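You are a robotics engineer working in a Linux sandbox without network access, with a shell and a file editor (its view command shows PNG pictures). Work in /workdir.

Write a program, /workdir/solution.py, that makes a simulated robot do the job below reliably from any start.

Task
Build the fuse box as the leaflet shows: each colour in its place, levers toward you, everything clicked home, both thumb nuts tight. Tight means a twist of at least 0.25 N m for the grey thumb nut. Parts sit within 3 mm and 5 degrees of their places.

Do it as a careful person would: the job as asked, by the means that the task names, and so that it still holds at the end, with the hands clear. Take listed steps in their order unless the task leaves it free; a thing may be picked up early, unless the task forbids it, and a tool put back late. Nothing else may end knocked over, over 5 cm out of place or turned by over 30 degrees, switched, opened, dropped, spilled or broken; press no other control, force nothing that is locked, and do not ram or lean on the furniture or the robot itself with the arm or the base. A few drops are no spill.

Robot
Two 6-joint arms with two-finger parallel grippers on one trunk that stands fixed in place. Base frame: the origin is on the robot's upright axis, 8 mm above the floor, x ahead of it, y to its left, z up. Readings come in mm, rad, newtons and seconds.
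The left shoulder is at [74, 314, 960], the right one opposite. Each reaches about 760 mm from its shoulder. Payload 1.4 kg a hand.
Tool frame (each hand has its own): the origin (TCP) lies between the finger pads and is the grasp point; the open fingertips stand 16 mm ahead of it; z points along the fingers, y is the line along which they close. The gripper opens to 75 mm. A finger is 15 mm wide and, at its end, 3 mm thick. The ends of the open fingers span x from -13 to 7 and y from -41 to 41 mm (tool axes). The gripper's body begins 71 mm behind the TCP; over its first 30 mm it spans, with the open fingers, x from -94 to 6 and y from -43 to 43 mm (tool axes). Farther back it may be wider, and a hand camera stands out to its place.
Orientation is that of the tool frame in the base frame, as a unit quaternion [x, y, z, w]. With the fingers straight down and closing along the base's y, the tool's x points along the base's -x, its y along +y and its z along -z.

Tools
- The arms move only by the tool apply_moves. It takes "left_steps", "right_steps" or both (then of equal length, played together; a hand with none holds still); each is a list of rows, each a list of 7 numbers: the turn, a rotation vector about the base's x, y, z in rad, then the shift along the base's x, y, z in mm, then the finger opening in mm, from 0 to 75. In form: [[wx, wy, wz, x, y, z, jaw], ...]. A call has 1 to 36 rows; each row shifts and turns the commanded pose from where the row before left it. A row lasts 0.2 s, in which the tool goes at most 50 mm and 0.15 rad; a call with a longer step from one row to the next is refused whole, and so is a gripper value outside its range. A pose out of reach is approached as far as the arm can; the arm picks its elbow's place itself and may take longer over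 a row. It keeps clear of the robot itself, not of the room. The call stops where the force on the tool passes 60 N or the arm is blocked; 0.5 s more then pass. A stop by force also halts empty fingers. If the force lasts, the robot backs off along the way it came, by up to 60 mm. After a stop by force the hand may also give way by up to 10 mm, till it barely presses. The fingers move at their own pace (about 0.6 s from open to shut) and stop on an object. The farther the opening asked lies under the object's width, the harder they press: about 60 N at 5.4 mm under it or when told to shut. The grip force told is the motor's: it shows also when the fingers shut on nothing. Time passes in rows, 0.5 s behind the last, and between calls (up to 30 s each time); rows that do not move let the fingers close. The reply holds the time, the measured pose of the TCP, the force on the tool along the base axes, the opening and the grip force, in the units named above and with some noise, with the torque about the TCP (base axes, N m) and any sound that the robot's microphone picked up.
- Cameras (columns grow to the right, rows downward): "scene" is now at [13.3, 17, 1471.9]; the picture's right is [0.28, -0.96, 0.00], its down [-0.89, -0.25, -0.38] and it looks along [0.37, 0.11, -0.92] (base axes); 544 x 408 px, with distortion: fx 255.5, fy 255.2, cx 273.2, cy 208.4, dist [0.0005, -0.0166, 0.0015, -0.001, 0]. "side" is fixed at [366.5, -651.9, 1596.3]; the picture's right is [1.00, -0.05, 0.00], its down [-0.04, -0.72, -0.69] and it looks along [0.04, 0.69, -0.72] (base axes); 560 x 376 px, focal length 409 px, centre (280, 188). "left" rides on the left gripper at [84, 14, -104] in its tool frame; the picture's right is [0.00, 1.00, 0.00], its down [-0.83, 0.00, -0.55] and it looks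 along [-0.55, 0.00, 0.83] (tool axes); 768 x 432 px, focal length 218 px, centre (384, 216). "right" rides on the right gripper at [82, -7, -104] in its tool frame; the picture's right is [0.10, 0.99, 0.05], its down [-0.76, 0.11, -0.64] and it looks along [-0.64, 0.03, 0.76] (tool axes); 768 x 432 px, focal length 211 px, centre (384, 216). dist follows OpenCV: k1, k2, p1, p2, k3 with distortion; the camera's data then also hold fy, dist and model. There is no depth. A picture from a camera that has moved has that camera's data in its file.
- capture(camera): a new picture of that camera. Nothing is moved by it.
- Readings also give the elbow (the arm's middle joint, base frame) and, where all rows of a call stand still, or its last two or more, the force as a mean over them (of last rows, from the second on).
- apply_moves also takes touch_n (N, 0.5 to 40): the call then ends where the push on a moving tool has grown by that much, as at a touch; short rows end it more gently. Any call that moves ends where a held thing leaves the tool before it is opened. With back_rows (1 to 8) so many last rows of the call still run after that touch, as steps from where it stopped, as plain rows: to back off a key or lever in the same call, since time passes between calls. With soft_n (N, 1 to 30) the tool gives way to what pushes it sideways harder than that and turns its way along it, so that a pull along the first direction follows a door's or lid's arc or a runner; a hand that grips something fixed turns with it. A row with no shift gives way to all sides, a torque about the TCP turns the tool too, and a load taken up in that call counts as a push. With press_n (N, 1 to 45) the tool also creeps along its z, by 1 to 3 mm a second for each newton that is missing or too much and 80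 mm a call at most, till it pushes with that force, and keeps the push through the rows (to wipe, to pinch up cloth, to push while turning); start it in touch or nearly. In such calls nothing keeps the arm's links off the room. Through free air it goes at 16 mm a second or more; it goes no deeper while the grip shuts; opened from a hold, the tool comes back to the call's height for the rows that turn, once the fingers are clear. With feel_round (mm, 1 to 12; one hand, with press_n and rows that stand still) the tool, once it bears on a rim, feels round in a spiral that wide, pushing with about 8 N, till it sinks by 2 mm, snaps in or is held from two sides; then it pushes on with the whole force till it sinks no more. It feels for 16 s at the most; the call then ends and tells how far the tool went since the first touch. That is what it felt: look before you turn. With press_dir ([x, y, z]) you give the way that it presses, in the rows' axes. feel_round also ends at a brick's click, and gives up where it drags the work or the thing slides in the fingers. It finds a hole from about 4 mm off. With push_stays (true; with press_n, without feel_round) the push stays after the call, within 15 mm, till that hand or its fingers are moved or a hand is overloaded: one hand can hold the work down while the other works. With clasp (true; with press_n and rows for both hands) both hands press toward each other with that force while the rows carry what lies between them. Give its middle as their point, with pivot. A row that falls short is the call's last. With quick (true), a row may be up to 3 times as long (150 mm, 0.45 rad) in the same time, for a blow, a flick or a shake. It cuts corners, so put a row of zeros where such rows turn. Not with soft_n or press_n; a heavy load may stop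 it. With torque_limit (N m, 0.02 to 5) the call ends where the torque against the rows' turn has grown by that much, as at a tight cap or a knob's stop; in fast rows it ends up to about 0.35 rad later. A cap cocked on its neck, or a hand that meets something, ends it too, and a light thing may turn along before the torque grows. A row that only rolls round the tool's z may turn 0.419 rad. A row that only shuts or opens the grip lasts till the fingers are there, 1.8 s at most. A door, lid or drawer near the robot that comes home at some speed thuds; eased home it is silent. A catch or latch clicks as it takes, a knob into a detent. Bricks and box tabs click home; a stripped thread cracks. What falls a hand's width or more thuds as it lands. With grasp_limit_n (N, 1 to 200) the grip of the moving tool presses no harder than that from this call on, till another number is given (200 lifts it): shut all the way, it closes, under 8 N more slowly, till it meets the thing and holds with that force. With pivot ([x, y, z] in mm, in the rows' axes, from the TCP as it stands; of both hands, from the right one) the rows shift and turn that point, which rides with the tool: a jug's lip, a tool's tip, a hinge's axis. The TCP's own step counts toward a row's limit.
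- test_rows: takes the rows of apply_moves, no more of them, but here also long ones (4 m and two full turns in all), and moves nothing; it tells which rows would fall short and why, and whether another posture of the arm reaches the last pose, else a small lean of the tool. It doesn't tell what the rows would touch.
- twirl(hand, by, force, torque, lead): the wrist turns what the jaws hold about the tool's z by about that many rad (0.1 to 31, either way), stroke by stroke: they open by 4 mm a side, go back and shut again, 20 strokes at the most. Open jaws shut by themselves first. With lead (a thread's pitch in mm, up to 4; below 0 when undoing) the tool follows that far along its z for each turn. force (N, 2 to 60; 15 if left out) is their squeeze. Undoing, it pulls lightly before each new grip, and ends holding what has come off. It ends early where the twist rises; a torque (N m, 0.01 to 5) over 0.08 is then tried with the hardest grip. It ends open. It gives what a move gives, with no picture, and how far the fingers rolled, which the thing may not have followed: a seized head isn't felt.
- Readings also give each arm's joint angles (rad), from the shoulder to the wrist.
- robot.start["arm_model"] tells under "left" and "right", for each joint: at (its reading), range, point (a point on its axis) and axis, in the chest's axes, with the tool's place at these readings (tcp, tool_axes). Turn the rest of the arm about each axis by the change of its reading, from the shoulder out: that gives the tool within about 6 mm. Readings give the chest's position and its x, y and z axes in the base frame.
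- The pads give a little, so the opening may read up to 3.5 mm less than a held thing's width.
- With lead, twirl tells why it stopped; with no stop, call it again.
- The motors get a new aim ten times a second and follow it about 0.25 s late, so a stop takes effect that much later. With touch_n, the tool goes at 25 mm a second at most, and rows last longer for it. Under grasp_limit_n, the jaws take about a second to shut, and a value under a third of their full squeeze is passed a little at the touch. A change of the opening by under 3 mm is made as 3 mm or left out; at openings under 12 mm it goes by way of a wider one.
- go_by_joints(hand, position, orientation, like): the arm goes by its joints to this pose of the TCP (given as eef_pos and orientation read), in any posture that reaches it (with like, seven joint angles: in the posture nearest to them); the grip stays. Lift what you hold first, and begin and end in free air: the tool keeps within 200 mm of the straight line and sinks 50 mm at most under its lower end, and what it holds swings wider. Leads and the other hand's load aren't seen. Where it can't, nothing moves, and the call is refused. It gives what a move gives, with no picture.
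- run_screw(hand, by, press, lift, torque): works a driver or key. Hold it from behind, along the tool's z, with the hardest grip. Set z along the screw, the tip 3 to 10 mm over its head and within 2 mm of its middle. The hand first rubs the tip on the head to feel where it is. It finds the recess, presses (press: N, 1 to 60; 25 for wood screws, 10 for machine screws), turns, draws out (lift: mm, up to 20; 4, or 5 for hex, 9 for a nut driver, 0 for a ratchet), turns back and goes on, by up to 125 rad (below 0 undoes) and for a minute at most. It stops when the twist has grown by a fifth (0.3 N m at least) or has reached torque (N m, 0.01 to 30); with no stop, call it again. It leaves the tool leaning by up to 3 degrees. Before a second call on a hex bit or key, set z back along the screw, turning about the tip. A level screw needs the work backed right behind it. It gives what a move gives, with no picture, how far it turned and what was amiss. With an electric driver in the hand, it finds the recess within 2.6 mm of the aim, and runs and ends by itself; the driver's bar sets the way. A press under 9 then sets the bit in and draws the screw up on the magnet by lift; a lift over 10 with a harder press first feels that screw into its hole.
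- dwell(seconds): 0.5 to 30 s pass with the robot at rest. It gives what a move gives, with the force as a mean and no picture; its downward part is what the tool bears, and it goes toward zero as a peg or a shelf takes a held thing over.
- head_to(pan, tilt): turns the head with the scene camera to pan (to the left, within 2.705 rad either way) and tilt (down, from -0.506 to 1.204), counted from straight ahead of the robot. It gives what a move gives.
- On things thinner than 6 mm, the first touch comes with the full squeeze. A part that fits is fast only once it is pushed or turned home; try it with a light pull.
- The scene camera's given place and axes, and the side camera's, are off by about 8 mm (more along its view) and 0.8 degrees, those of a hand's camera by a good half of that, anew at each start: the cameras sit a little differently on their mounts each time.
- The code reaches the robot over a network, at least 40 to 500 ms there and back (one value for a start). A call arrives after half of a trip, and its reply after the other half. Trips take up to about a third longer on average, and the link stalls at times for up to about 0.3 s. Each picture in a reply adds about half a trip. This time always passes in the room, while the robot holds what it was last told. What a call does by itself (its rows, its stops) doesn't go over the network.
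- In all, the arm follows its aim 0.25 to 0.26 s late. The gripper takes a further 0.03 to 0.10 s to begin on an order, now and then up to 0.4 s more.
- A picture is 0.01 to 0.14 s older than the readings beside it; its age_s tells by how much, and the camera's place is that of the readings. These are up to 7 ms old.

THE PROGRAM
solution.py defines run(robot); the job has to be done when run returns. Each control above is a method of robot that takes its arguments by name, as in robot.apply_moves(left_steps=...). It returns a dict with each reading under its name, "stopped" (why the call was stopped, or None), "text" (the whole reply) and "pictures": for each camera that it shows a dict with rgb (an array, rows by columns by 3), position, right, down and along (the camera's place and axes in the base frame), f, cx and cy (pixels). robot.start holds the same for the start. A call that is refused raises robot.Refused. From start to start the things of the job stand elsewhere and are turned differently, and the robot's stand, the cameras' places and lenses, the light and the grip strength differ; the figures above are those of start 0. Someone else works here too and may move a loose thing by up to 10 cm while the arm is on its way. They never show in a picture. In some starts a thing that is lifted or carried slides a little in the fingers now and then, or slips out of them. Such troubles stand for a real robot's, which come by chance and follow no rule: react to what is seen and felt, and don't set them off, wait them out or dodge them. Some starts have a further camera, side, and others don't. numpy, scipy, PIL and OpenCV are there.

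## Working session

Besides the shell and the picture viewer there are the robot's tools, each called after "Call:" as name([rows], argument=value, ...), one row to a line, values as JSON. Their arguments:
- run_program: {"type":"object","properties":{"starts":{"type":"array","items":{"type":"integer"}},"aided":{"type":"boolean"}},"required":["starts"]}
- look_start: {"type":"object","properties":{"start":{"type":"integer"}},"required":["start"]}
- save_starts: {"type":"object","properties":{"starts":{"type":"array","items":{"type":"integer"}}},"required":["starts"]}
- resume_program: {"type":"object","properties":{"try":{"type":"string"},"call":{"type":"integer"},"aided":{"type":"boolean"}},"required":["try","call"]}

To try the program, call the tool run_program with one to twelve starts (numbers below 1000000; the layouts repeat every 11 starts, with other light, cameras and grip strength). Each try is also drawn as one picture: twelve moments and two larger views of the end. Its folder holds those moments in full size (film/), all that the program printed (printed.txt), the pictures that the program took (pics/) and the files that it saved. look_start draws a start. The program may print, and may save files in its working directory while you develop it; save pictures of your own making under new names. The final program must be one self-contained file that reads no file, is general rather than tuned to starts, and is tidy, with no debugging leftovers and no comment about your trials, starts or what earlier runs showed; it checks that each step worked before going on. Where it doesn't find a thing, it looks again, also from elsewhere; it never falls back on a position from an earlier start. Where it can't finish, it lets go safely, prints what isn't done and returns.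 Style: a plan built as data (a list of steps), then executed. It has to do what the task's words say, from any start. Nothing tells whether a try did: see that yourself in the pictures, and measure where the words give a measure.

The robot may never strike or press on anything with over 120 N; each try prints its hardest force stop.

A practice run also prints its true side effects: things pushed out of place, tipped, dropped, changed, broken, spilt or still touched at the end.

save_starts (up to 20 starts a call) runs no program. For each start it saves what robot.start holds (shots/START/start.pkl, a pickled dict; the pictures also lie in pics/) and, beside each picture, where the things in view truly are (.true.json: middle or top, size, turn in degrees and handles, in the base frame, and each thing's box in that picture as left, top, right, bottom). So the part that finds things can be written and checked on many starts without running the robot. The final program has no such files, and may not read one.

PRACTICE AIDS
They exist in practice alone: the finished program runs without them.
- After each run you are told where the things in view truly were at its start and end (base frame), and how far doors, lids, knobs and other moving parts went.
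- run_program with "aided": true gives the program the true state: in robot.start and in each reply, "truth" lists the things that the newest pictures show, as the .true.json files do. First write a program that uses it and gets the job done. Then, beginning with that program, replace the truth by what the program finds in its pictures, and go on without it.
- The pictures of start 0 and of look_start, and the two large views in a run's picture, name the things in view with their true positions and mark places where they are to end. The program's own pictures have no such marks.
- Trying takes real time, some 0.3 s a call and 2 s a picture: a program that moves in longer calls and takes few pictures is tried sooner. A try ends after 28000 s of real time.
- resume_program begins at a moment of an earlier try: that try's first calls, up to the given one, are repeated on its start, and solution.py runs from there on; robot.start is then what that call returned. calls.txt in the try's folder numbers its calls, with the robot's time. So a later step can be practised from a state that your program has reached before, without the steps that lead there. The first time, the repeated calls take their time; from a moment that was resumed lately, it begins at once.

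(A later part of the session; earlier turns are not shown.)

View /workdir/v/a.png

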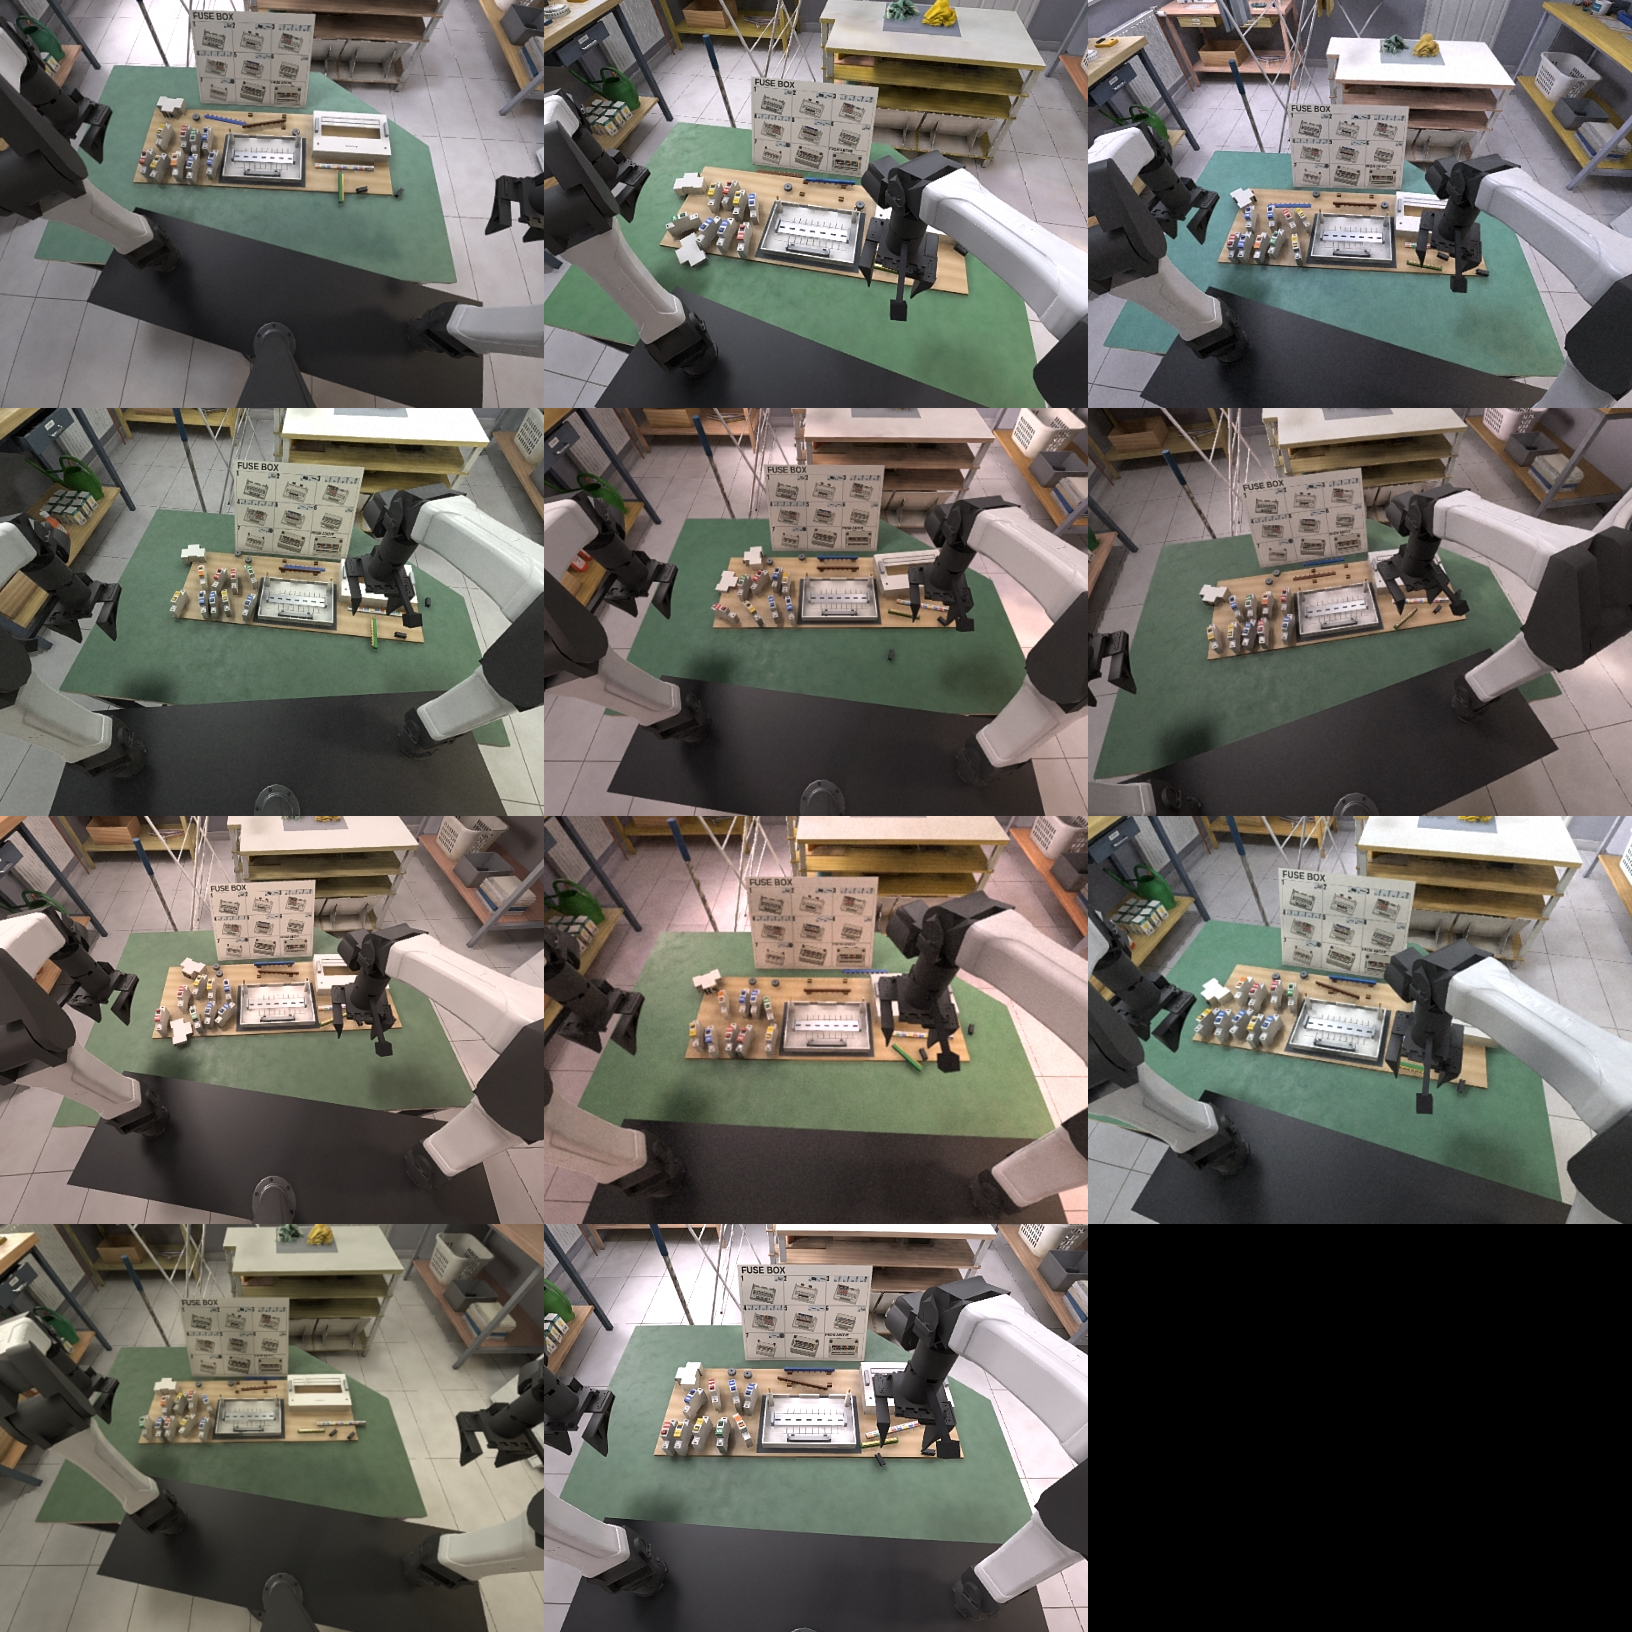

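View /workdir/v/b.png

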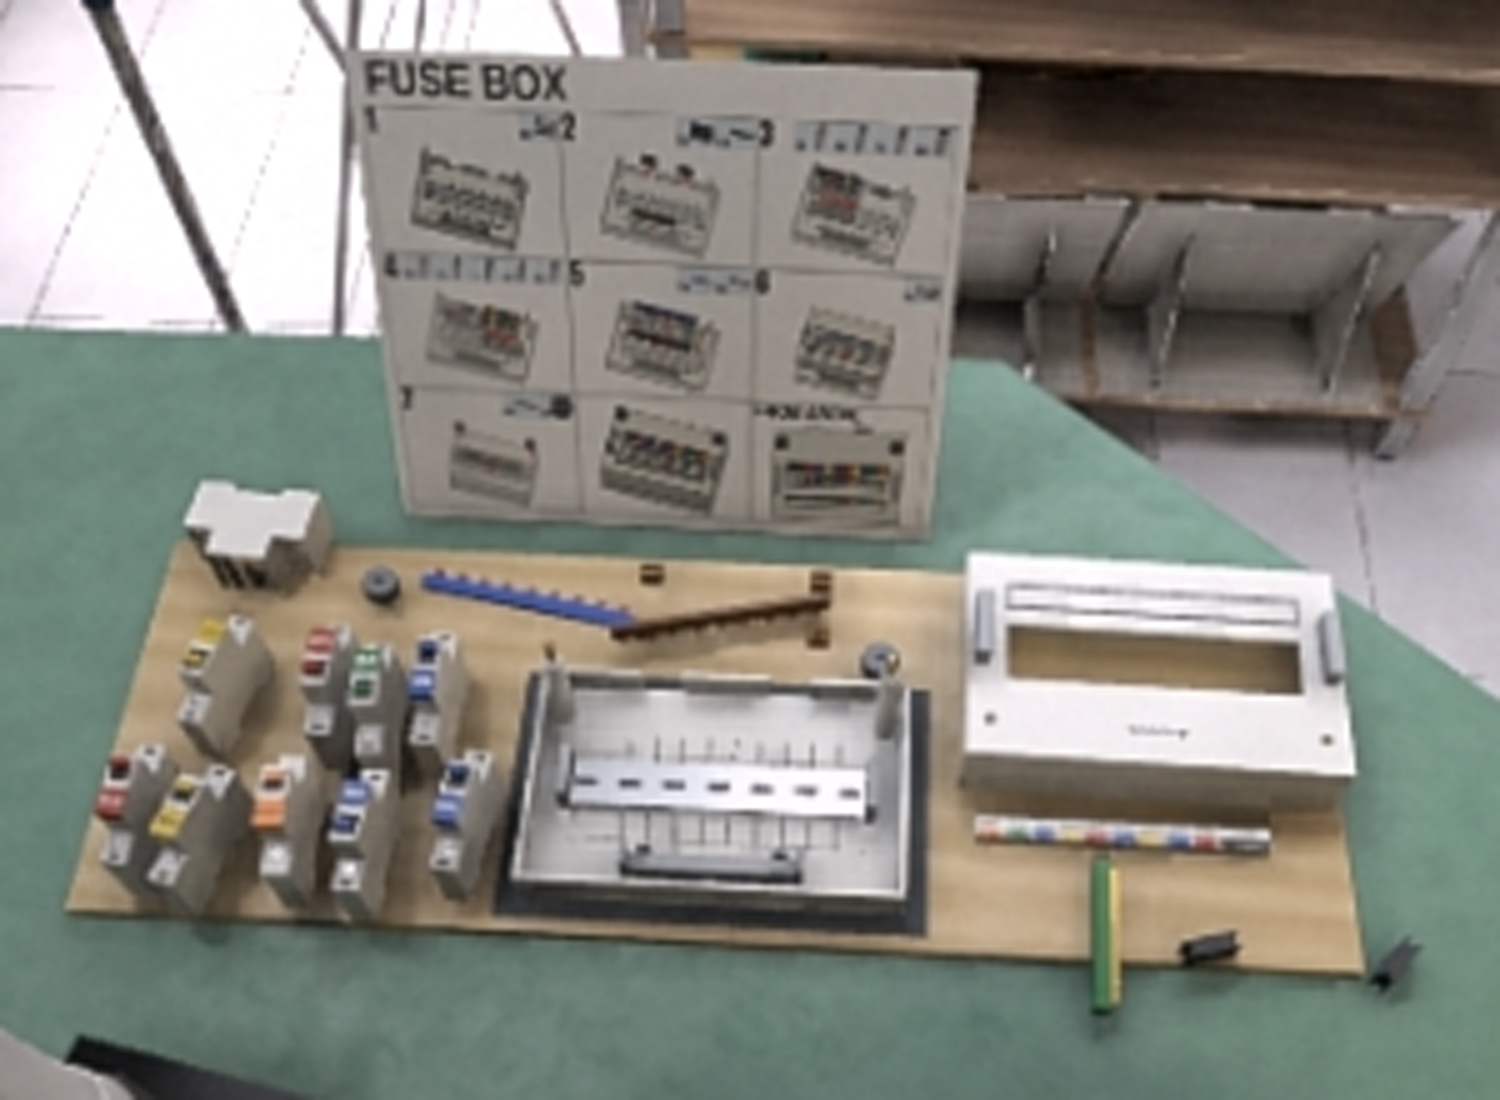

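View /workdir/v/c.png

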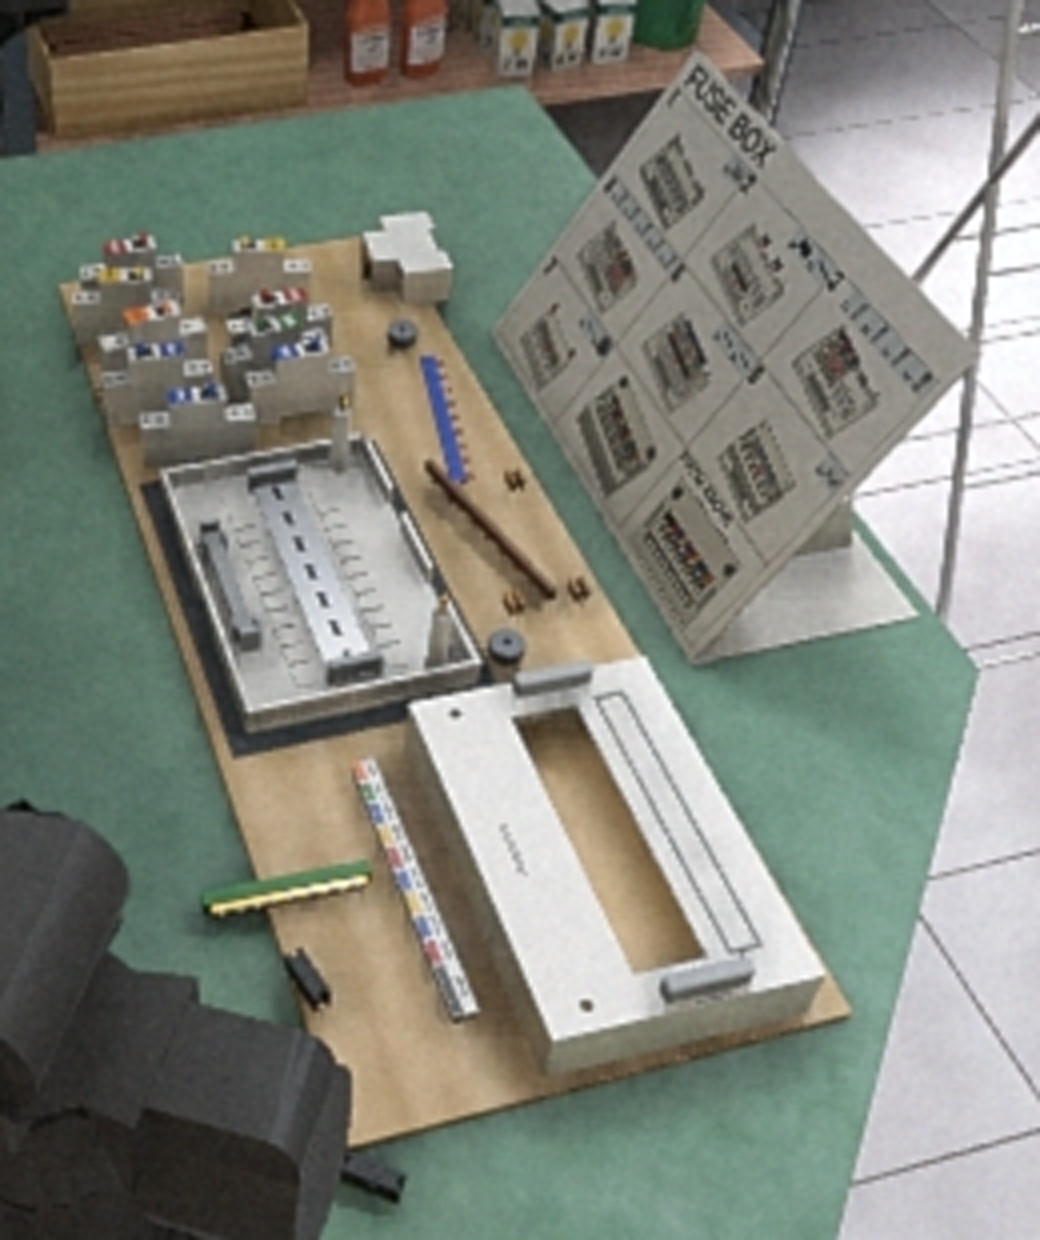

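```bash
cd /workdir; python3 -c "
import json,glob
for s in range(11):
    seen={}
    for f in glob.glob(f'shots/{s}/pics/*.true.json'):
        for t in json.load(open(f))['things']:
            seen[(t['name'],tuple(t.get('centre',t.get('top',[]))))]=t
    print('---',s)
    for k in sorted(seen):
        t=seen[k]; print('  ',t['name'][:18].ljust(18),*[f'{a}={v}' if a not in('centre','size','yaw','tilt','foot_top_z') else str(v).replace('.0','') for a,v in t.items() if a not in('box','name')])
"
```

```text
--- 0
   blue comb busbar   [587, 359, 744] [157, 6, 19] 92 90 [741, 747]
   brown comb busbar  [597, 217, 753] [157, 6, 19] 118 4 [741, 766]
   cable grommet      [435, -151, 750] [35, 12, 17] 117 0 [741, 758]
   cable grommet      [461, -268, 741] [35, 12, 17] -26 0 [732, 749]
   fuse box cover     [619, -78, 770] [248, 165, 59] 101 0 [741, 800]
   green earth bar    [427, -87, 747] [107, 12, 15] 10 90 [741, 753]
   night rate contact [352, 430, 775] [17, 87, 67] 106 0 [741, 808]
   residual current s [570, 560, 758] [34, 87, 72] 60 90 [741, 775]
   sixteen amp breake [354, 379, 776] [17, 87, 70] -81 0 [741, 811]
   sixteen amp breake [385, 324, 776] [17, 87, 70] 95 0 [741, 811]
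   sixteen amp breake [469, 375, 776] [17, 87, 70] 102 0 [741, 811]
   ten amp breaker    [330, 482, 776] [17, 87, 69] 88 0 [741, 810]
   ten amp breaker    [444, 520, 776] [17, 87, 69] -90 0 [741, 810]
   twenty amp breaker [334, 525, 776] [17, 87, 71] 100 0 [741, 812]
   twenty amp breaker [457, 445, 776] [17, 87, 71] -77 0 [741, 812]
   two amp breaker    [450, 409, 775] [17, 87, 68] -73 0 [741, 809]
--- 1
   blue comb busbar   [648, 246, 757] [161, 6, 20] 104 3 [746, 767]
   brown comb busbar  [645, 428, 736] [161, 6, 20] 101 90 [733, 739]
   cable grommet      [428, -105, 751] [36, 12, 17] 107 0 [742, 759]
   cable grommet      [538, -176, 751] [36, 12, 17] -116 0 [742, 759]
   fuse box cover     [624, -45, 772] [254, 169, 60] 97 0 [742, 802]
   green earth bar    [417, 7, 750] [109, 12, 15] -86 0 [742, 758]
   night rate contact [280, 528, 749] [17, 89, 68] -170 97 [730, 768]
   residual current s [491, 668, 760] [35, 89, 73] 128 90 [742, 777]
   sixteen amp breake [348, 498, 778] [17, 89, 71] -97 0 [742, 814]
   sixteen amp breake [357, 449, 778] [17, 89, 71] -80 0 [742, 814]
   sixteen amp breake [465, 421, 778] [17, 89, 71] -61 0 [742, 814]
   ten amp breaker    [461, 466, 777] [17, 89, 70] 107 0 [742, 813]
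   ten amp breaker    [464, 554, 777] [17, 89, 70] 108 0 [742, 813]
   twenty amp breaker [361, 394, 778] [17, 89, 72] 109 0 [742, 815]
   twenty amp breaker [485, 513, 778] [17, 89, 72] 98 0 [742, 815]
   two amp breaker    [345, 584, 777] [17, 89, 69] 47 0 [742, 812]
--- 2
   blue comb busbar   [534, 405, 749] [160, 6, 20] 107 90 [746, 752]
   brown comb busbar  [594, 171, 761] [160, 6, 20] -77 0 [751, 770]
   cable grommet      [452, -276, 755] [36, 12, 17] -90 0 [746, 763]
   cable grommet      [475, -156, 755] [36, 12, 17] -104 0 [746, 763]
   fuse box cover     [613, -104, 776] [253, 168, 60] 99 0 [746, 806]
   green earth bar    [428, -102, 754] [109, 12, 15] 94 0 [746, 762]
   night rate contact [335, 405, 780] [17, 89, 68] 102 0 [746, 814]
   residual current s [506, 566, 764] [35, 89, 73] 114 90 [746, 781]
   sixteen amp breake [324, 453, 782] [17, 89, 71] 103 0 [746, 817]
   sixteen amp breake [426, 493, 782] [17, 89, 71] 113 0 [746, 817]
   sixteen amp breake [448, 423, 782] [17, 89, 71] 117 0 [746, 817]
   ten amp breaker    [363, 296, 781] [17, 89, 70] -59 0 [746, 816]
   ten amp breaker    [472, 324, 781] [17, 89, 70] -38 0 [746, 816]
   twenty amp breaker [314, 485, 782] [17, 89, 72] -72 0 [746, 818]
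   twenty amp breaker [455, 365, 782] [17, 89, 72] -41 0 [746, 818]
   two amp breaker    [362, 364, 781] [17, 89, 69] 92 0 [746, 815]
--- 3
   blue comb busbar   [657, -143, 746] [152, 6, 19] 80 90 [743, 749]
   brown comb busbar  [634, -120, 757] [152, 6, 19] -100 0 [747, 766]
   cable grommet      [361, -408, 751] [34, 11, 16] -108 0 [743, 759]
   cable grommet      [482, -541, 743] [34, 11, 16] 160 0 [735, 751]
   fuse box cover     [555, -375, 771] [240, 160, 57] 79 0 [743, 800]
   green earth bar    [374, -330, 749] [103, 11, 15] 168 90 [743, 754]
   night rate contact [616, 221, 775] [16, 84, 65] 98 0 [743, 808]
   residual current s [740, 267, 760] [33, 84, 69] 111 90 [743, 776]
   sixteen amp breake [482, 60, 777] [16, 84, 68] -112 0 [743, 810]
   sixteen amp breake [499, 175, 777] [16, 84, 68] -86 0 [743, 810]
   sixteen amp breake [502, 209, 777] [16, 84, 68] 97 0 [743, 810]
   ten amp breaker    [503, 136, 776] [16, 84, 67] -80 0 [743, 810]
   ten amp breaker    [510, 291, 776] [16, 84, 67] -107 0 [743, 810]
   twenty amp breaker [592, 111, 777] [16, 84, 69] -88 0 [743, 811]
   twenty amp breaker [598, 161, 777] [16, 84, 69] 68 0 [743, 811]
   two amp breaker    [609, 55, 776] [16, 84, 66] -69 0 [743, 809]
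--- 4
   blue comb busbar   [693, 48, 767] [154, 6, 19] -82 0 [758, 777]
   brown comb busbar  [644, 41, 767] [154, 6, 19] -82 0 [758, 777]
   cable grommet      [336, -155, 753] [34, 11, 17] -12 0 [745, 762]
   cable grommet      [471, -320, 762] [34, 11, 17] 45 0 [754, 770]
   fuse box cover     [655, -222, 782] [243, 162, 57] 104 0 [754, 811]
   green earth bar    [483, -197, 761] [105, 11, 15] 83 0 [754, 768]
   night rate contact [534, 417, 762] [17, 86, 66] 150 90 [754, 770]
   residual current s [647, 361, 770] [34, 86, 70] 117 90 [754, 787]
   sixteen amp breake [436, 228, 788] [17, 86, 68] -65 0 [754, 822]
   sixteen amp breake [439, 174, 788] [17, 86, 68] 111 0 [754, 822]
   sixteen amp breake [556, 242, 788] [17, 86, 68] 88 0 [754, 822]
   ten amp breaker    [412, 291, 787] [17, 86, 68] 138 0 [754, 821]
   ten amp breaker    [538, 208, 787] [17, 86, 68] -85 0 [754, 821]
   twenty amp breaker [397, 378, 788] [17, 86, 69] -17 0 [754, 823]
   twenty amp breaker [536, 300, 788] [17, 86, 69] 72 0 [754, 823]
   two amp breaker    [508, 347, 787] [17, 86, 67] -92 0 [754, 820]
--- 5
   blue comb busbar   [691, -146, 739] [150, 6, 19] -100 90 [737, 742]
   brown comb busbar  [631, -94, 748] [150, 6, 19] 80 90 [745, 751]
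   cable grommet      [357, -424, 753] [33, 11, 16] -65 0 [745, 761]
   cable grommet      [393, -522, 751] [33, 11, 16] -63 25 [736, 765]
   fuse box cover     [534, -397, 773] [237, 158, 56] 79 0 [745, 801]
   green earth bar    [364, -316, 752] [102, 11, 14] -68 0 [745, 759]
   night rate contact [548, 78, 777] [16, 83, 64] 72 0 [745, 809]
   residual current s [650, 247, 761] [33, 83, 69] 60 90 [745, 778]
   sixteen amp breake [442, 37, 778] [16, 83, 67] -115 0 [745, 812]
   sixteen amp breake [461, 146, 778] [16, 83, 67] -116 0 [745, 812]
   sixteen amp breake [570, 175, 778] [16, 83, 67] 95 0 [745, 812]
   ten amp breaker    [470, 192, 778] [16, 83, 66] -100 0 [745, 811]
   ten amp breaker    [485, 248, 778] [16, 83, 66] 93 0 [745, 811]
   twenty amp breaker [454, 107, 779] [16, 83, 68] -103 0 [745, 813]
   twenty amp breaker [542, 21, 779] [16, 83, 68] 71 0 [745, 813]
   two amp breaker    [557, 128, 777] [16, 83, 65] -101 0 [745, 810]
--- 6
   blue comb busbar   [682, 110, 756] [161, 6, 20] -79 0 [746, 766]
   brown comb busbar  [641, 88, 754] [161, 6, 20] 93 4 [741, 767]
   cable grommet      [470, -217, 750] [36, 12, 17] 25 0 [741, 759]
   cable grommet      [501, -328, 750] [36, 12, 17] -145 0 [741, 759]
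   fuse box cover     [665, -181, 771] [255, 169, 60] 99 0 [741, 802]
   green earth bar    [465, -131, 749] [109, 12, 15] -58 0 [741, 757]
   night rate contact [345, 373, 750] [17, 90, 69] -173 90 [741, 759]
   residual current s [601, 426, 759] [35, 90, 74] -17 90 [741, 777]
   sixteen amp breake [412, 290, 777] [17, 90, 72] -87 0 [741, 813]
   sixteen amp breake [418, 238, 777] [17, 90, 72] -115 0 [741, 813]
   sixteen amp breake [515, 255, 777] [17, 90, 72] 110 0 [741, 813]
   ten amp breaker    [512, 315, 777] [17, 90, 71] 101 0 [741, 812]
   ten amp breaker    [522, 362, 777] [17, 90, 71] 82 0 [741, 812]
   twenty amp breaker [366, 446, 778] [17, 90, 73] 104 0 [741, 814]
   twenty amp breaker [464, 405, 778] [17, 90, 73] -82 0 [741, 814]
   two amp breaker    [387, 333, 776] [17, 90, 70] 120 0 [741, 811]
--- 7
   blue comb busbar   [698, -106, 739] [151, 6, 19] 92 90 [736, 742]
   brown comb busbar  [599, 19, 758] [151, 6, 19] -88 0 [749, 768]
   cable grommet      [393, -257, 753] [33, 11, 16] -164 0 [745, 761]
   cable grommet      [483, -413, 745] [33, 11, 16] 161 0 [736, 753]
   fuse box cover     [582, -243, 773] [238, 158, 56] 95 0 [745, 801]
   green earth bar    [384, -212, 750] [102, 11, 14] 44 90 [745, 756]
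   night rate contact [527, 329, 777] [16, 84, 64] -72 0 [745, 809]
   residual current s [609, 402, 761] [33, 84, 69] 106 90 [745, 778]
   sixteen amp breake [399, 332, 778] [16, 84, 67] 107 0 [745, 812]
   sixteen amp breake [533, 232, 778] [16, 84, 67] -88 0 [745, 812]
   sixteen amp breake [534, 266, 778] [16, 84, 67] 90 0 [745, 812]
   ten amp breaker    [412, 168, 778] [16, 84, 66] -93 0 [745, 811]
   ten amp breaker    [416, 380, 778] [16, 84, 66] 107 0 [745, 811]
   twenty amp breaker [406, 241, 779] [16, 84, 68] 79 0 [745, 813]
   twenty amp breaker [408, 278, 779] [16, 84, 68] -88 0 [745, 813]
   two amp breaker    [509, 190, 777] [16, 84, 65] -71 0 [745, 810]
--- 8
   blue comb busbar   [644, 245, 768] [159, 6, 20] -84 0 [758, 777]
   brown comb busbar  [595, 280, 763] [159, 6, 20] -97 0 [753, 773]
   cable grommet      [382, -140, 759] [35, 12, 17] 176 22 [744, 774]
   cable grommet      [409, -84, 762] [35, 12, 17] -88 0 [753, 770]
   fuse box cover     [601, -93, 783] [251, 167, 59] -86 0 [753, 813]
   green earth bar    [397, 6, 759] [108, 12, 15] -89 90 [753, 765]
   night rate contact [499, 556, 787] [17, 88, 68] -89 0 [753, 821]
   residual current s [462, 648, 771] [35, 88, 73] 119 90 [753, 788]
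   sixteen amp breake [365, 544, 789] [17, 88, 71] -80 0 [753, 824]
   sixteen amp breake [385, 495, 789] [17, 88, 71] -100 0 [753, 824]
   sixteen amp breake [388, 408, 789] [17, 88, 71] -92 0 [753, 824]
   ten amp breaker    [360, 593, 788] [17, 88, 70] -102 0 [753, 823]
   ten amp breaker    [376, 447, 788] [17, 88, 70] 96 0 [753, 823]
   twenty amp breaker [486, 503, 789] [17, 88, 72] -84 0 [753, 825]
   twenty amp breaker [514, 451, 789] [17, 88, 72] -73 0 [753, 825]
   two amp breaker    [518, 398, 788] [17, 88, 69] 109 0 [753, 822]
--- 9
   blue comb busbar   [690, 208, 735] [152, 6, 19] -81 90 [732, 738]
   brown comb busbar  [634, 210, 744] [152, 6, 19] -74 90 [741, 746]
   cable grommet      [460, -175, 749] [34, 11, 16] -36 0 [741, 757]
   cable grommet      [460, -110, 749] [34, 11, 16] -40 0 [741, 757]
   fuse box cover     [634, -35, 769] [240, 160, 57] 101 0 [741, 798]
   green earth bar    [457, -30, 748] [103, 11, 15] 102 0 [741, 755]
   night rate contact [463, 537, 773] [16, 85, 65] 104 0 [741, 806]
   residual current s [567, 587, 757] [33, 85, 70] 179 90 [741, 774]
   sixteen amp breake [365, 512, 775] [16, 85, 68] -82 0 [741, 808]
   sixteen amp breake [387, 358, 775] [16, 85, 68] -87 0 [741, 808]
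   sixteen amp breake [494, 383, 775] [16, 85, 68] -56 0 [741, 808]
   ten amp breaker    [392, 423, 774] [16, 85, 67] 78 0 [741, 807]
   ten amp breaker    [485, 486, 774] [16, 85, 67] -97 0 [741, 807]
   twenty amp breaker [372, 482, 775] [16, 85, 69] -81 0 [741, 809]
   twenty amp breaker [502, 445, 775] [16, 85, 69] -78 0 [741, 809]
   two amp breaker    [359, 571, 774] [16, 85, 66] 113 0 [741, 807]
--- 10
   blue comb busbar   [686, 35, 761] [161, 6, 20] -87 0 [752, 771]
   brown comb busbar  [634, 53, 757] [161, 6, 20] 78 7 [747, 767]
   cable grommet      [390, -174, 752] [36, 12, 17] -147 21 [738, 767]
   cable grommet      [419, -306, 756] [36, 12, 17] -95 0 [747, 764]
   fuse box cover     [628, -257, 777] [254, 169, 60] 93 0 [747, 807]
   green earth bar    [440, -174, 755] [109, 12, 15] -76 0 [747, 762]
   night rate contact [446, 204, 781] [17, 89, 68] -57 0 [747, 816]
   residual current s [634, 414, 765] [35, 89, 73] -96 90 [747, 782]
   sixteen amp breake [526, 360, 783] [17, 89, 71] 72 0 [747, 819]
   sixteen amp breake [553, 197, 783] [17, 89, 71] -97 0 [747, 819]
   sixteen amp breake [565, 247, 783] [17, 89, 71] -69 0 [747, 819]
   ten amp breaker    [413, 361, 782] [17, 89, 70] 89 0 [747, 818]
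   ten amp breaker    [427, 313, 782] [17, 89, 70] -97 0 [747, 818]
   twenty amp breaker [411, 396, 783] [17, 89, 72] -89 0 [747, 820]
   twenty amp breaker [565, 308, 783] [17, 89, 72] -72 0 [747, 820]
   two amp breaker    [428, 253, 782] [17, 89, 69] 93 0 [747, 817]
```

Call:
look_start(start=1)

```text
clock: 0.0
left_eef_pos: [236.8, 602.8, 961.9]
left_orientation: [-0.001, 1.0, 0.004, -0.002]
left_wrist_force: [-0.3, -0.9, -0.3]
left_ft_torque: [0.0, -0.02, -0.01]
left_gripper_width: 74.9
left_grasp_force: 0.1
left_joint angles: [-0.937, 0.394, 0.0, 1.422, 1.319, 1.578, -0.935]
left_elbow: [132.1, 398.0, 1204.1]
right_eef_pos: [273.7, 0.4, 961.7]
right_orientation: [-0.001, 1.0, 0.0, 0.002]
right_wrist_force: [-0.6, -0.9, -0.3]
right_ft_torque: [0.02, -0.03, 0.01]
right_gripper_width: 74.9
right_grasp_force: 0.0
right_joint angles: [0.864, 0.485, 0.0, 1.293, 1.361, 1.574, 0.86]
right_elbow: [153.1, -191.0, 1193.9]
chest position: [-0.1, 0.1, 959.8]
chest axes: [[1.0, -0.0002, 0.0], [0.0002, 1.0, 0.0], [0.0, 0.0, 1.0]]
head pan, tilt: [0.354, 0.904]
pictures: runs/002_start1/pics/000_scene.png, runs/002_start1/pics/000_right.png, runs/002_start1/pics/000_left.png, runs/002_start1/pics/000_side.png
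```

View /workdir/runs/002_start1/pics/000_scene.png

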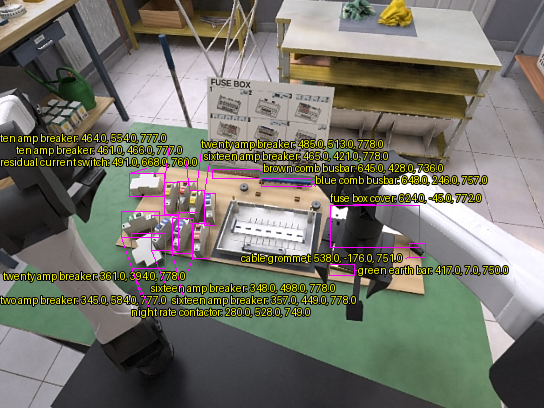

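```bash
cd /workdir; cat > solution.py <<'EOF'
import numpy as np, pickle
from scipy.spatial.transform import Rotation as Rot
def run(robot):
    st=robot.start
    print({k:v for k,v in st.items() if k not in('pictures','text','arm_model')})
    cur={h:[np.array(st[h+'_eef_pos'],float),Rot.from_quat(st[h+'_orientation'])] for h in('left','right')}
    log=[]
    def go(h,p,R,jaw=75):
        p0,R0=cur[h]; p=np.array(p,float)
        w=(R*R0.inv()).as_rotvec(); d=p-p0
        n=int(max(np.linalg.norm(d)/40,np.linalg.norm(w)/0.13))+1
        r=robot.apply_moves(**{h+'_steps':[[*(w/n),*(d/n),jaw]]*n+[[0]*6+[jaw]]*2})
        cur[h]=[p,R]
        print(r['text']); print(list(r['pictures']))
        log.append(r)
        return r
    D=Rot.from_quat([0,1,0,0])
    def pitch(a): return Rot.from_euler('y',-a,degrees=True)*D
    r=robot.head_to(pan=0.279,tilt=0.75); log.append(r); print(r['text'])
    go('left',[450,300,1000],D)
    go('left',[620,250,950],pitch(20))
    go('left',[680,250,920],pitch(20))
    go('left',[680,330,960],pitch(20))
    go('left',[680,170,960],pitch(20))
    go('left',[600,200,900],D)
    go('left',[500,170,900],pitch(-20))
    go('left',[450,170,860],pitch(-30))
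    go('left',[400,420,900],pitch(-30))
    go('right',[450,-100,900],pitch(-30))
    go('right',[600,-100,900],pitch(-20))
    pickle.dump(log,open('log.pkl','wb'))
EOF
```

```text
(no output)
```

Call:
run_program(starts=[0], aided=true)

```text
start 0: the program ran to its end; ended at 18 s after 12 calls; force stops 0; side effects: none; picture: runs/003_start0/film.png
truly, at the start (base frame, mm): cable grommet middle [435.0, -151.0, 750.0], turned 117.0 degrees; cable grommet middle [461.0, -268.0, 741.0], turned -26.0 degrees; brown comb busbar middle [597.0, 217.0, 753.0], turned 118.0 degrees; blue comb busbar middle [587.0, 359.0, 744.0], turned 92.0 degrees; fuse box cover middle [619.0, -78.0, 770.0], turned 101.0 degrees; green earth bar middle [427.0, -87.0, 747.0], turned 10.0 degrees; residual current switch middle [570.0, 560.0, 758.0], turned 60.0 degrees; twenty amp breaker middle [334.0, 525.0, 776.0], turned 100.0 degrees; sixteen amp breaker middle [385.0, 324.0, 776.0], turned 95.0 degrees; ten amp breaker middle [444.0, 520.0, 776.0], turned -90.0 degrees; sixteen amp breaker middle [354.0, 379.0, 776.0], turned -81.0 degrees; twenty amp breaker middle [457.0, 445.0, 776.0], turned -77.0 degrees; ten amp breaker middle [330.0, 482.0, 776.0], turned 88.0 degrees; sixteen amp breaker middle [469.0, 375.0, 776.0], turned 102.0 degrees; two amp breaker middle [450.0, 409.0, 775.0], turned -73.0 degrees; night rate contactor middle [352.0, 430.0, 775.0], turned 106.0 degrees
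truly, at the end (base frame, mm): cable grommet middle [435.0, -151.0, 750.0], turned 117.0 degrees; cable grommet middle [461.0, -268.0, 741.0], turned -26.0 degrees; brown comb busbar middle [597.0, 217.0, 753.0], turned 118.0 degrees; blue comb busbar middle [587.0, 359.0, 744.0], turned 92.0 degrees; fuse box cover middle [619.0, -78.0, 770.0], turned 101.0 degrees; green earth bar middle [427.0, -87.0, 747.0], turned 10.0 degrees; residual current switch middle [570.0, 560.0, 758.0], turned 60.0 degrees; twenty amp breaker middle [334.0, 525.0, 776.0], turned 100.0 degrees; sixteen amp breaker middle [385.0, 324.0, 776.0], turned 95.0 degrees; ten amp breaker middle [444.0, 520.0, 776.0], turned -90.0 degrees; sixteen amp breaker middle [354.0, 379.0, 776.0], turned -81.0 degrees; twenty amp breaker middle [457.0, 445.0, 776.0], turned -77.0 degrees; ten amp breaker middle [330.0, 482.0, 776.0], turned 88.0 degrees; sixteen amp breaker middle [469.0, 375.0, 776.0], turned 102.0 degrees; two amp breaker middle [450.0, 409.0, 775.0], turned -73.0 degrees; night rate contactor middle [352.0, 430.0, 775.0], turned 106.0 degrees
 [294.1, -410.1, 959.7]
right_orientation: [0.004, 1.0, -0.004, 0.001]
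right_wrist_force: [-0.5, -0.2, -0.4]
right_mean force: [0.01, -0.12, 0.2]
right_ft_torque: [-0.02, -0.02, 0.0]
right_gripper_width: 74.9
right_grasp_force: 0.2
right_joint angles: [-0.374, 0.101, 0.0, 1.798, 1.236, 1.58, -0.367]
right_elbow: [104.0, -316.9, 1223.1]
left joints allow a turn about the tool's z of: [1.571, -2.618]
chest position: [0.1, -0.0, 959.9]
chest axes: [[1.0, 0.0, 0.0], [0.0, 1.0, 0.0], [0.0, 0.0, 1.0]]
head pan, tilt: [0.279, 0.75]
[]
clock: 16.7
left_eef_pos: [304.2, 499.4, 888.4]
left_orientation: [-0.002, 0.968, 0.001, -0.251]
left_wrist_force: [-4.6, -2.4, 0.0]
left_ft_torque: [0.0, -0.01, 0.03]
left_gripper_width: 74.9
left_grasp_force: 0.1
left_joint angles: [-0.501, 0.775, 0.0, 1.318, 1.503, 1.808, -0.443]
left_elbow: [239.1, 398.0, 1149.0]
right_eef_pos: [381.4, -234.6, 925.1]
right_orientation: [0.0, 0.99, -0.003, -0.143]
right_wrist_force: [-6.7, -1.1, -1.1]
right_ft_torque: [0.02, -0.01, -0.05]
right_gripper_width: 74.9
right_grasp_force: 0.1
right_joint angles: [0.161, 0.677, 0.0, 1.222, 1.525, 1.531, 0.155]
right_elbow: [243.0, -269.9, 1165.9]
right hand out of reach, approached as far as the arm can: row 6 (row 6: joint 4 at its end (1 is at the shoulder); short by 36.0 mm and 0.052 rad)
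right joints allow a turn about the tool's z of: [1.92, -2.269]
chest position: [0.1, -0.0, 959.9]
chest axes: [[1.0, 0.0001, 0.0], [-0.0001, 1.0, 0.0], [0.0, 0.0, 1.0]]
head pan, tilt: [0.279, 0.75]
[]
clock: 17.5
left_eef_pos: [304.2, 499.4, 888.4]
left_orientation: [-0.002, 0.968, 0.001, -0.251]
left_wrist_force: [-2.7, -2.1, 1.0]
left_ft_torque: [0.03, -0.07, 0.01]
left_gripper_width: 74.9
left_grasp_force: 0.0
left_joint angles: [-0.501, 0.775, 0.0, 1.318, 1.503, 1.808, -0.443]
left_elbow: [239.1, 398.0, 1149.0]
right_eef_pos: [392.0, -234.3, 923.6]
right_orientation: [0.002, 0.991, -0.001, -0.135]
right_wrist_force: [-3.9, -0.2, -2.4]
right_ft_torque: [-0.03, -0.03, 0.02]
right_gripper_width: 74.9
right_grasp_force: 0.0
right_joint angles: [0.155, 0.71, 0.0, 1.168, 1.531, 1.531, 0.155]
right_elbow: [250.0, -269.9, 1159.9]
right hand out of reach, approached as far as the arm can: row 1 (row 1: joint 4 at its end (1 is at the shoulder); short by 26.0 mm and 0.017 rad)
right joints allow a turn about the tool's z of: [1.92, -2.269]
chest position: [0.1, -0.0, 959.9]
chest axes: [[1.0, 0.0, 0.0], [0.0, 1.0, 0.0], [0.0, 0.0, 1.0]]
head pan, tilt: [0.279, 0.75]
[]
```

```bash
cd /workdir; ls -R runs/003_start0 | head -40; cat runs/003_start0/calls.txt; grep -v -E "^right_|chest|head" runs/003_start0/printed.txt | cut -c1-1500 | head -150
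```

```text
runs/003_start0:
calls.txt
film
film.png
log.pkl
pics
printed.txt
solution.py

runs/003_start0/film:
00_0s.png
01_0s.png
02_5s.png
03_5s.png
04_5s.png
05_11s.png
06_11s.png
07_17s.png
08_17s.png
09_17s.png
10_18s.png
11_18s.png

runs/003_start0/pics:
000_left.json
000_left.png
000_right.json
000_right.png
000_scene.json
000_scene.png
000_side.json
000_side.png
1 1.4 s head_to
2 3.4 s apply_moves
3 5.3 s apply_moves
4 6.1 s apply_moves
5 6.9 s apply_moves
6 7.9 s apply_moves
7 9.5 s apply_moves
8 11.1 s apply_moves
9 12.5 s apply_moves
10 14.9 s apply_moves
11 16.7 s apply_moves
12 17.5 s apply_moves
clock: 1.4
left_eef_pos: [217.2, 507.3, 993.6]
left_orientation: [-0.001, 1.0, 0.003, -0.001]
left_wrist_force: [-0.7, 0.5, 0.0]
left_ft_torque: [0.02, 0.0, -0.01]
left_gripper_width: 74.9
left_grasp_force: 0.1
left_joint angles: [-0.798, 0.061, 0.0, 1.709, 1.368, 1.576, -0.794]
left_elbow: [85.0, 326.0, 1223.9]
clock: 3.4
left_eef_pos: [413.7, 333.5, 999.9]
left_orientation: [0.002, 1.0, -0.001, 0.0]
left_wrist_force: [-7.2, -1.0, -3.2]
left_ft_torque: [-0.05, 0.0, -0.02]
left_gripper_width: 74.9
left_grasp_force: 0.1
left_joint angles: [-0.084, 0.525, 0.0, 1.08, 1.538, 1.569, -0.089]
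left_elbow: [211.9, 312.9, 1187.9]
left hand out of reach, approached as far as the arm can: row 7 (row 7: joint 4 at its end (1 is at the shoulder); short by 9.0 mm and 0.0 rad)
left joints allow a turn about the tool's z of: [1.92, -2.269]
[]
clock: 5.3
left_eef_pos: [582.0, 284.2, 948.4]
left_orientation: [0.001, 0.984, 0.001, 0.176]
left_wrist_force: [-3.4, 0.3, 0.1]
left_mean force: [-3.06, 0.25, -0.54]
left_ft_torque: [-0.04, 0.0, 0.0]
left_gripper_width: 74.9
left_grasp_force: 0.1
left_joint angles: [0.031, 1.019, 0.0, 0.422, 1.346, 1.583, 0.026]
left_elbow: [305.0, 292.0, 1098.0]
left joints allow a turn about the tool's z of: [2.094, -2.094]
[]
clock: 6.1
left_eef_pos: [586.5, 284.8, 945.3]
left_orientation: [0.001, 0.984, 0.002, 0.178]
left_wrist_force: [-4.0, 0.7, 1.0]
left_ft_torque: [-0.01, -0.01, 0.04]
left_gripper_width: 74.9
left_grasp_force: 0.0
left_joint angles: [0.031, 1.094, 0.0, 0.29, 1.401, 1.583, 0.026]
left_elbow: [314.1, 292.1, 1080.9]
left hand out of reach, approached as far as the arm can: row 1 (row 1: the arm can't take that pose from this posture; short by 28.0 mm and 0.0 rad)
left joints allow a turn about the tool's z of: [0.349, -0.349]
[]
clock: 6.9
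left_eef_pos: [586.3, 293.9, 947.3]
left_orientation: [-0.001, 0.984, 0.003, 0.178]
left_wrist_force: [-0.2, 0.8, -0.6]
left_ft_torque: [0.0, -0.02, 0.01]
left_gripper_width: 74.9
left_grasp_force: 0.1
left_joint angles: [0.014, 1.1, 0.0, 0.267, 1.415, 1.581, 0.014]
left_elbow: [315.0, 296.8, 1080.0]
left hand out of reach, approached as far as the arm can: row 1 (row 1: the arm can't take that pose from this posture; short by 20.0 mm and 0.0 rad)
left joints allow a turn about the tool's z of: [2.094, -2.094]
[]
clock: 7.9
left_eef_pos: [584.8, 248.8, 946.9]
left_orientation: [0.003, 0.984, -0.001, 0.18]
left_wrist_force: [0.5, 0.1, -0.5]
left_ft_torque: [-0.05, -0.07, -0.01]
left_gripper_width: 74.9
left_grasp_force: 0.1
left_joint angles: [0.101, 1.105, 0.0, 0.258, 1.417, 1.606, 0.091]
left_elbow: [314.9, 274.1, 1078.0]
left hand out of reach, approached as far as the arm can: row 2 (row 2: the arm can't take that pose from this posture; short by 23.0 mm and 0.0 rad)
left joints allow a turn about the tool's z of: [2.094, -1.92]
[]
clock: 9.5
left_eef_pos: [502.7, 278.1, 891.3]
left_orientation: [-0.003, 1.0, 0.001, 0.006]
left_wrist_force: [-4.9, 0.5, -0.2]
left_mean force: [-3.84, -0.11, -0.72]
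left_ft_torque: [0.03, 0.0, 0.01]
left_gripper_width: 74.9
left_grasp_force: 0.0
left_joint angles: [0.045, 0.935, 0.0, 0.815, 1.379, 1.574, 0.051]
left_elbow: [292.2, 288.9, 1116.9]
left joints allow a turn about the tool's z of: [2.094, -2.094]
[]
clock: 11.1
left_eef_pos: [404.8, 247.4, 887.3]
left_orientation: [0.0, 0.986, 0.0, -0.166]
left_wrist_force: [3.6, -0.7, -0.2]
left_mean force: [6.51, -0.58, -0.88]
left_ft_torque: [0.02, 0.02, -0.05]
left_gripper_width: 74.9
left_grasp_force: 0.0
left_joint angles: [0.119, 0.85, 0.0, 1.098, 1.525, 1.532, 0.112]
left_elbow: [277.1, 273.9, 1134.1]
left joints allow a turn about the tool's z of: [2.269, -1.92]
[]
clock: 12.5
left_eef_pos: [356.1, 248.9, 849.2]
left_orientation: [0.0, 0.968, 0.003, -0.252]
left_wrist_force: [0.0, -0.7, 1.6]
left_mean force: [-1.18, 0.3, 1.28]
left_ft_torque: [-0.01, -0.01, -0.02]
left_gripper_width: 74.9
left_grasp_force: 0.1
left_joint angles: [0.124, 0.864, 0.0, 1.33, 1.456, 1.515, 0.11]
left_elbow: [278.9, 273.0, 1132.0]
left joints allow a turn about the tool's z of: [2.269, -1.92]
[]
clock: 14.9
left_eef_pos: [304.2, 499.4, 888.4]
left_orientation: [-0.002, 0.968, 0.001, -0.251]
left_wrist_force: [-3.4, -1.1, 0.2]
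left_mean force: [-4.8, -1.42, 0.24]
left_ft_torque: [0.0, -0.04, 0.0]
left_gripper_width: 74.9
left_grasp_force: 0.1
left_joint angles: [-0.501, 0.775, 0.0, 1.318, 1.503, 1.808, -0.443]
left_elbow: [239.1, 398.0, 1149.0]
left joints allow a turn about the tool's z of: [1.571, -2.618]
[]
clock: 16.7
left_eef_pos: [304.2, 499.4, 888.4]
left_orientation: [-0.002, 0.968, 0.001, -0.251]
left_wrist_force: [-4.6, -2.4, 0.0]
left_ft_torque: [0.0, -0.01, 0.03]
left_gripper_width: 74.9
left_grasp_force: 0.1
left_joint angles: [-0.501, 0.775, 0.0, 1.318, 1.503, 1.808, -0.443]
left_elbow: [239.1, 398.0, 1149.0]
right hand out of reach, approached as far as the arm can: row 6 (row 6: joint 4 at its end (1 is at the shoulder); short by 36.0 mm and 0.052 rad)
right joints allow a turn about the tool's z of: [1.92, -2.269]
[]
clock: 17.5
left_eef_pos: [304.2, 499.4, 888.4]
left_orientation: [-0.002, 0.968, 0.001, -0.251]
left_wrist_force: [-2.7, -2.1, 1.0]
left_ft_torque: [0.03, -0.07, 0.01]
left_gripper_width: 74.9
left_grasp_force: 0.0
left_joint angles: [-0.501, 0.775, 0.0, 1.318, 1.503, 1.808, -0.443]
left_elbow: [239.1, 398.0, 1149.0]
right hand out of reach, approached as far as the arm can: row 1 (row 1: joint 4 at its end (1 is at the shoulder); short by 26.0 mm and 0.017 rad)
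right joints allow a turn about the tool's z of: [1.92, -2.269]
[]
```

View /workdir/runs/003_start0/film.png

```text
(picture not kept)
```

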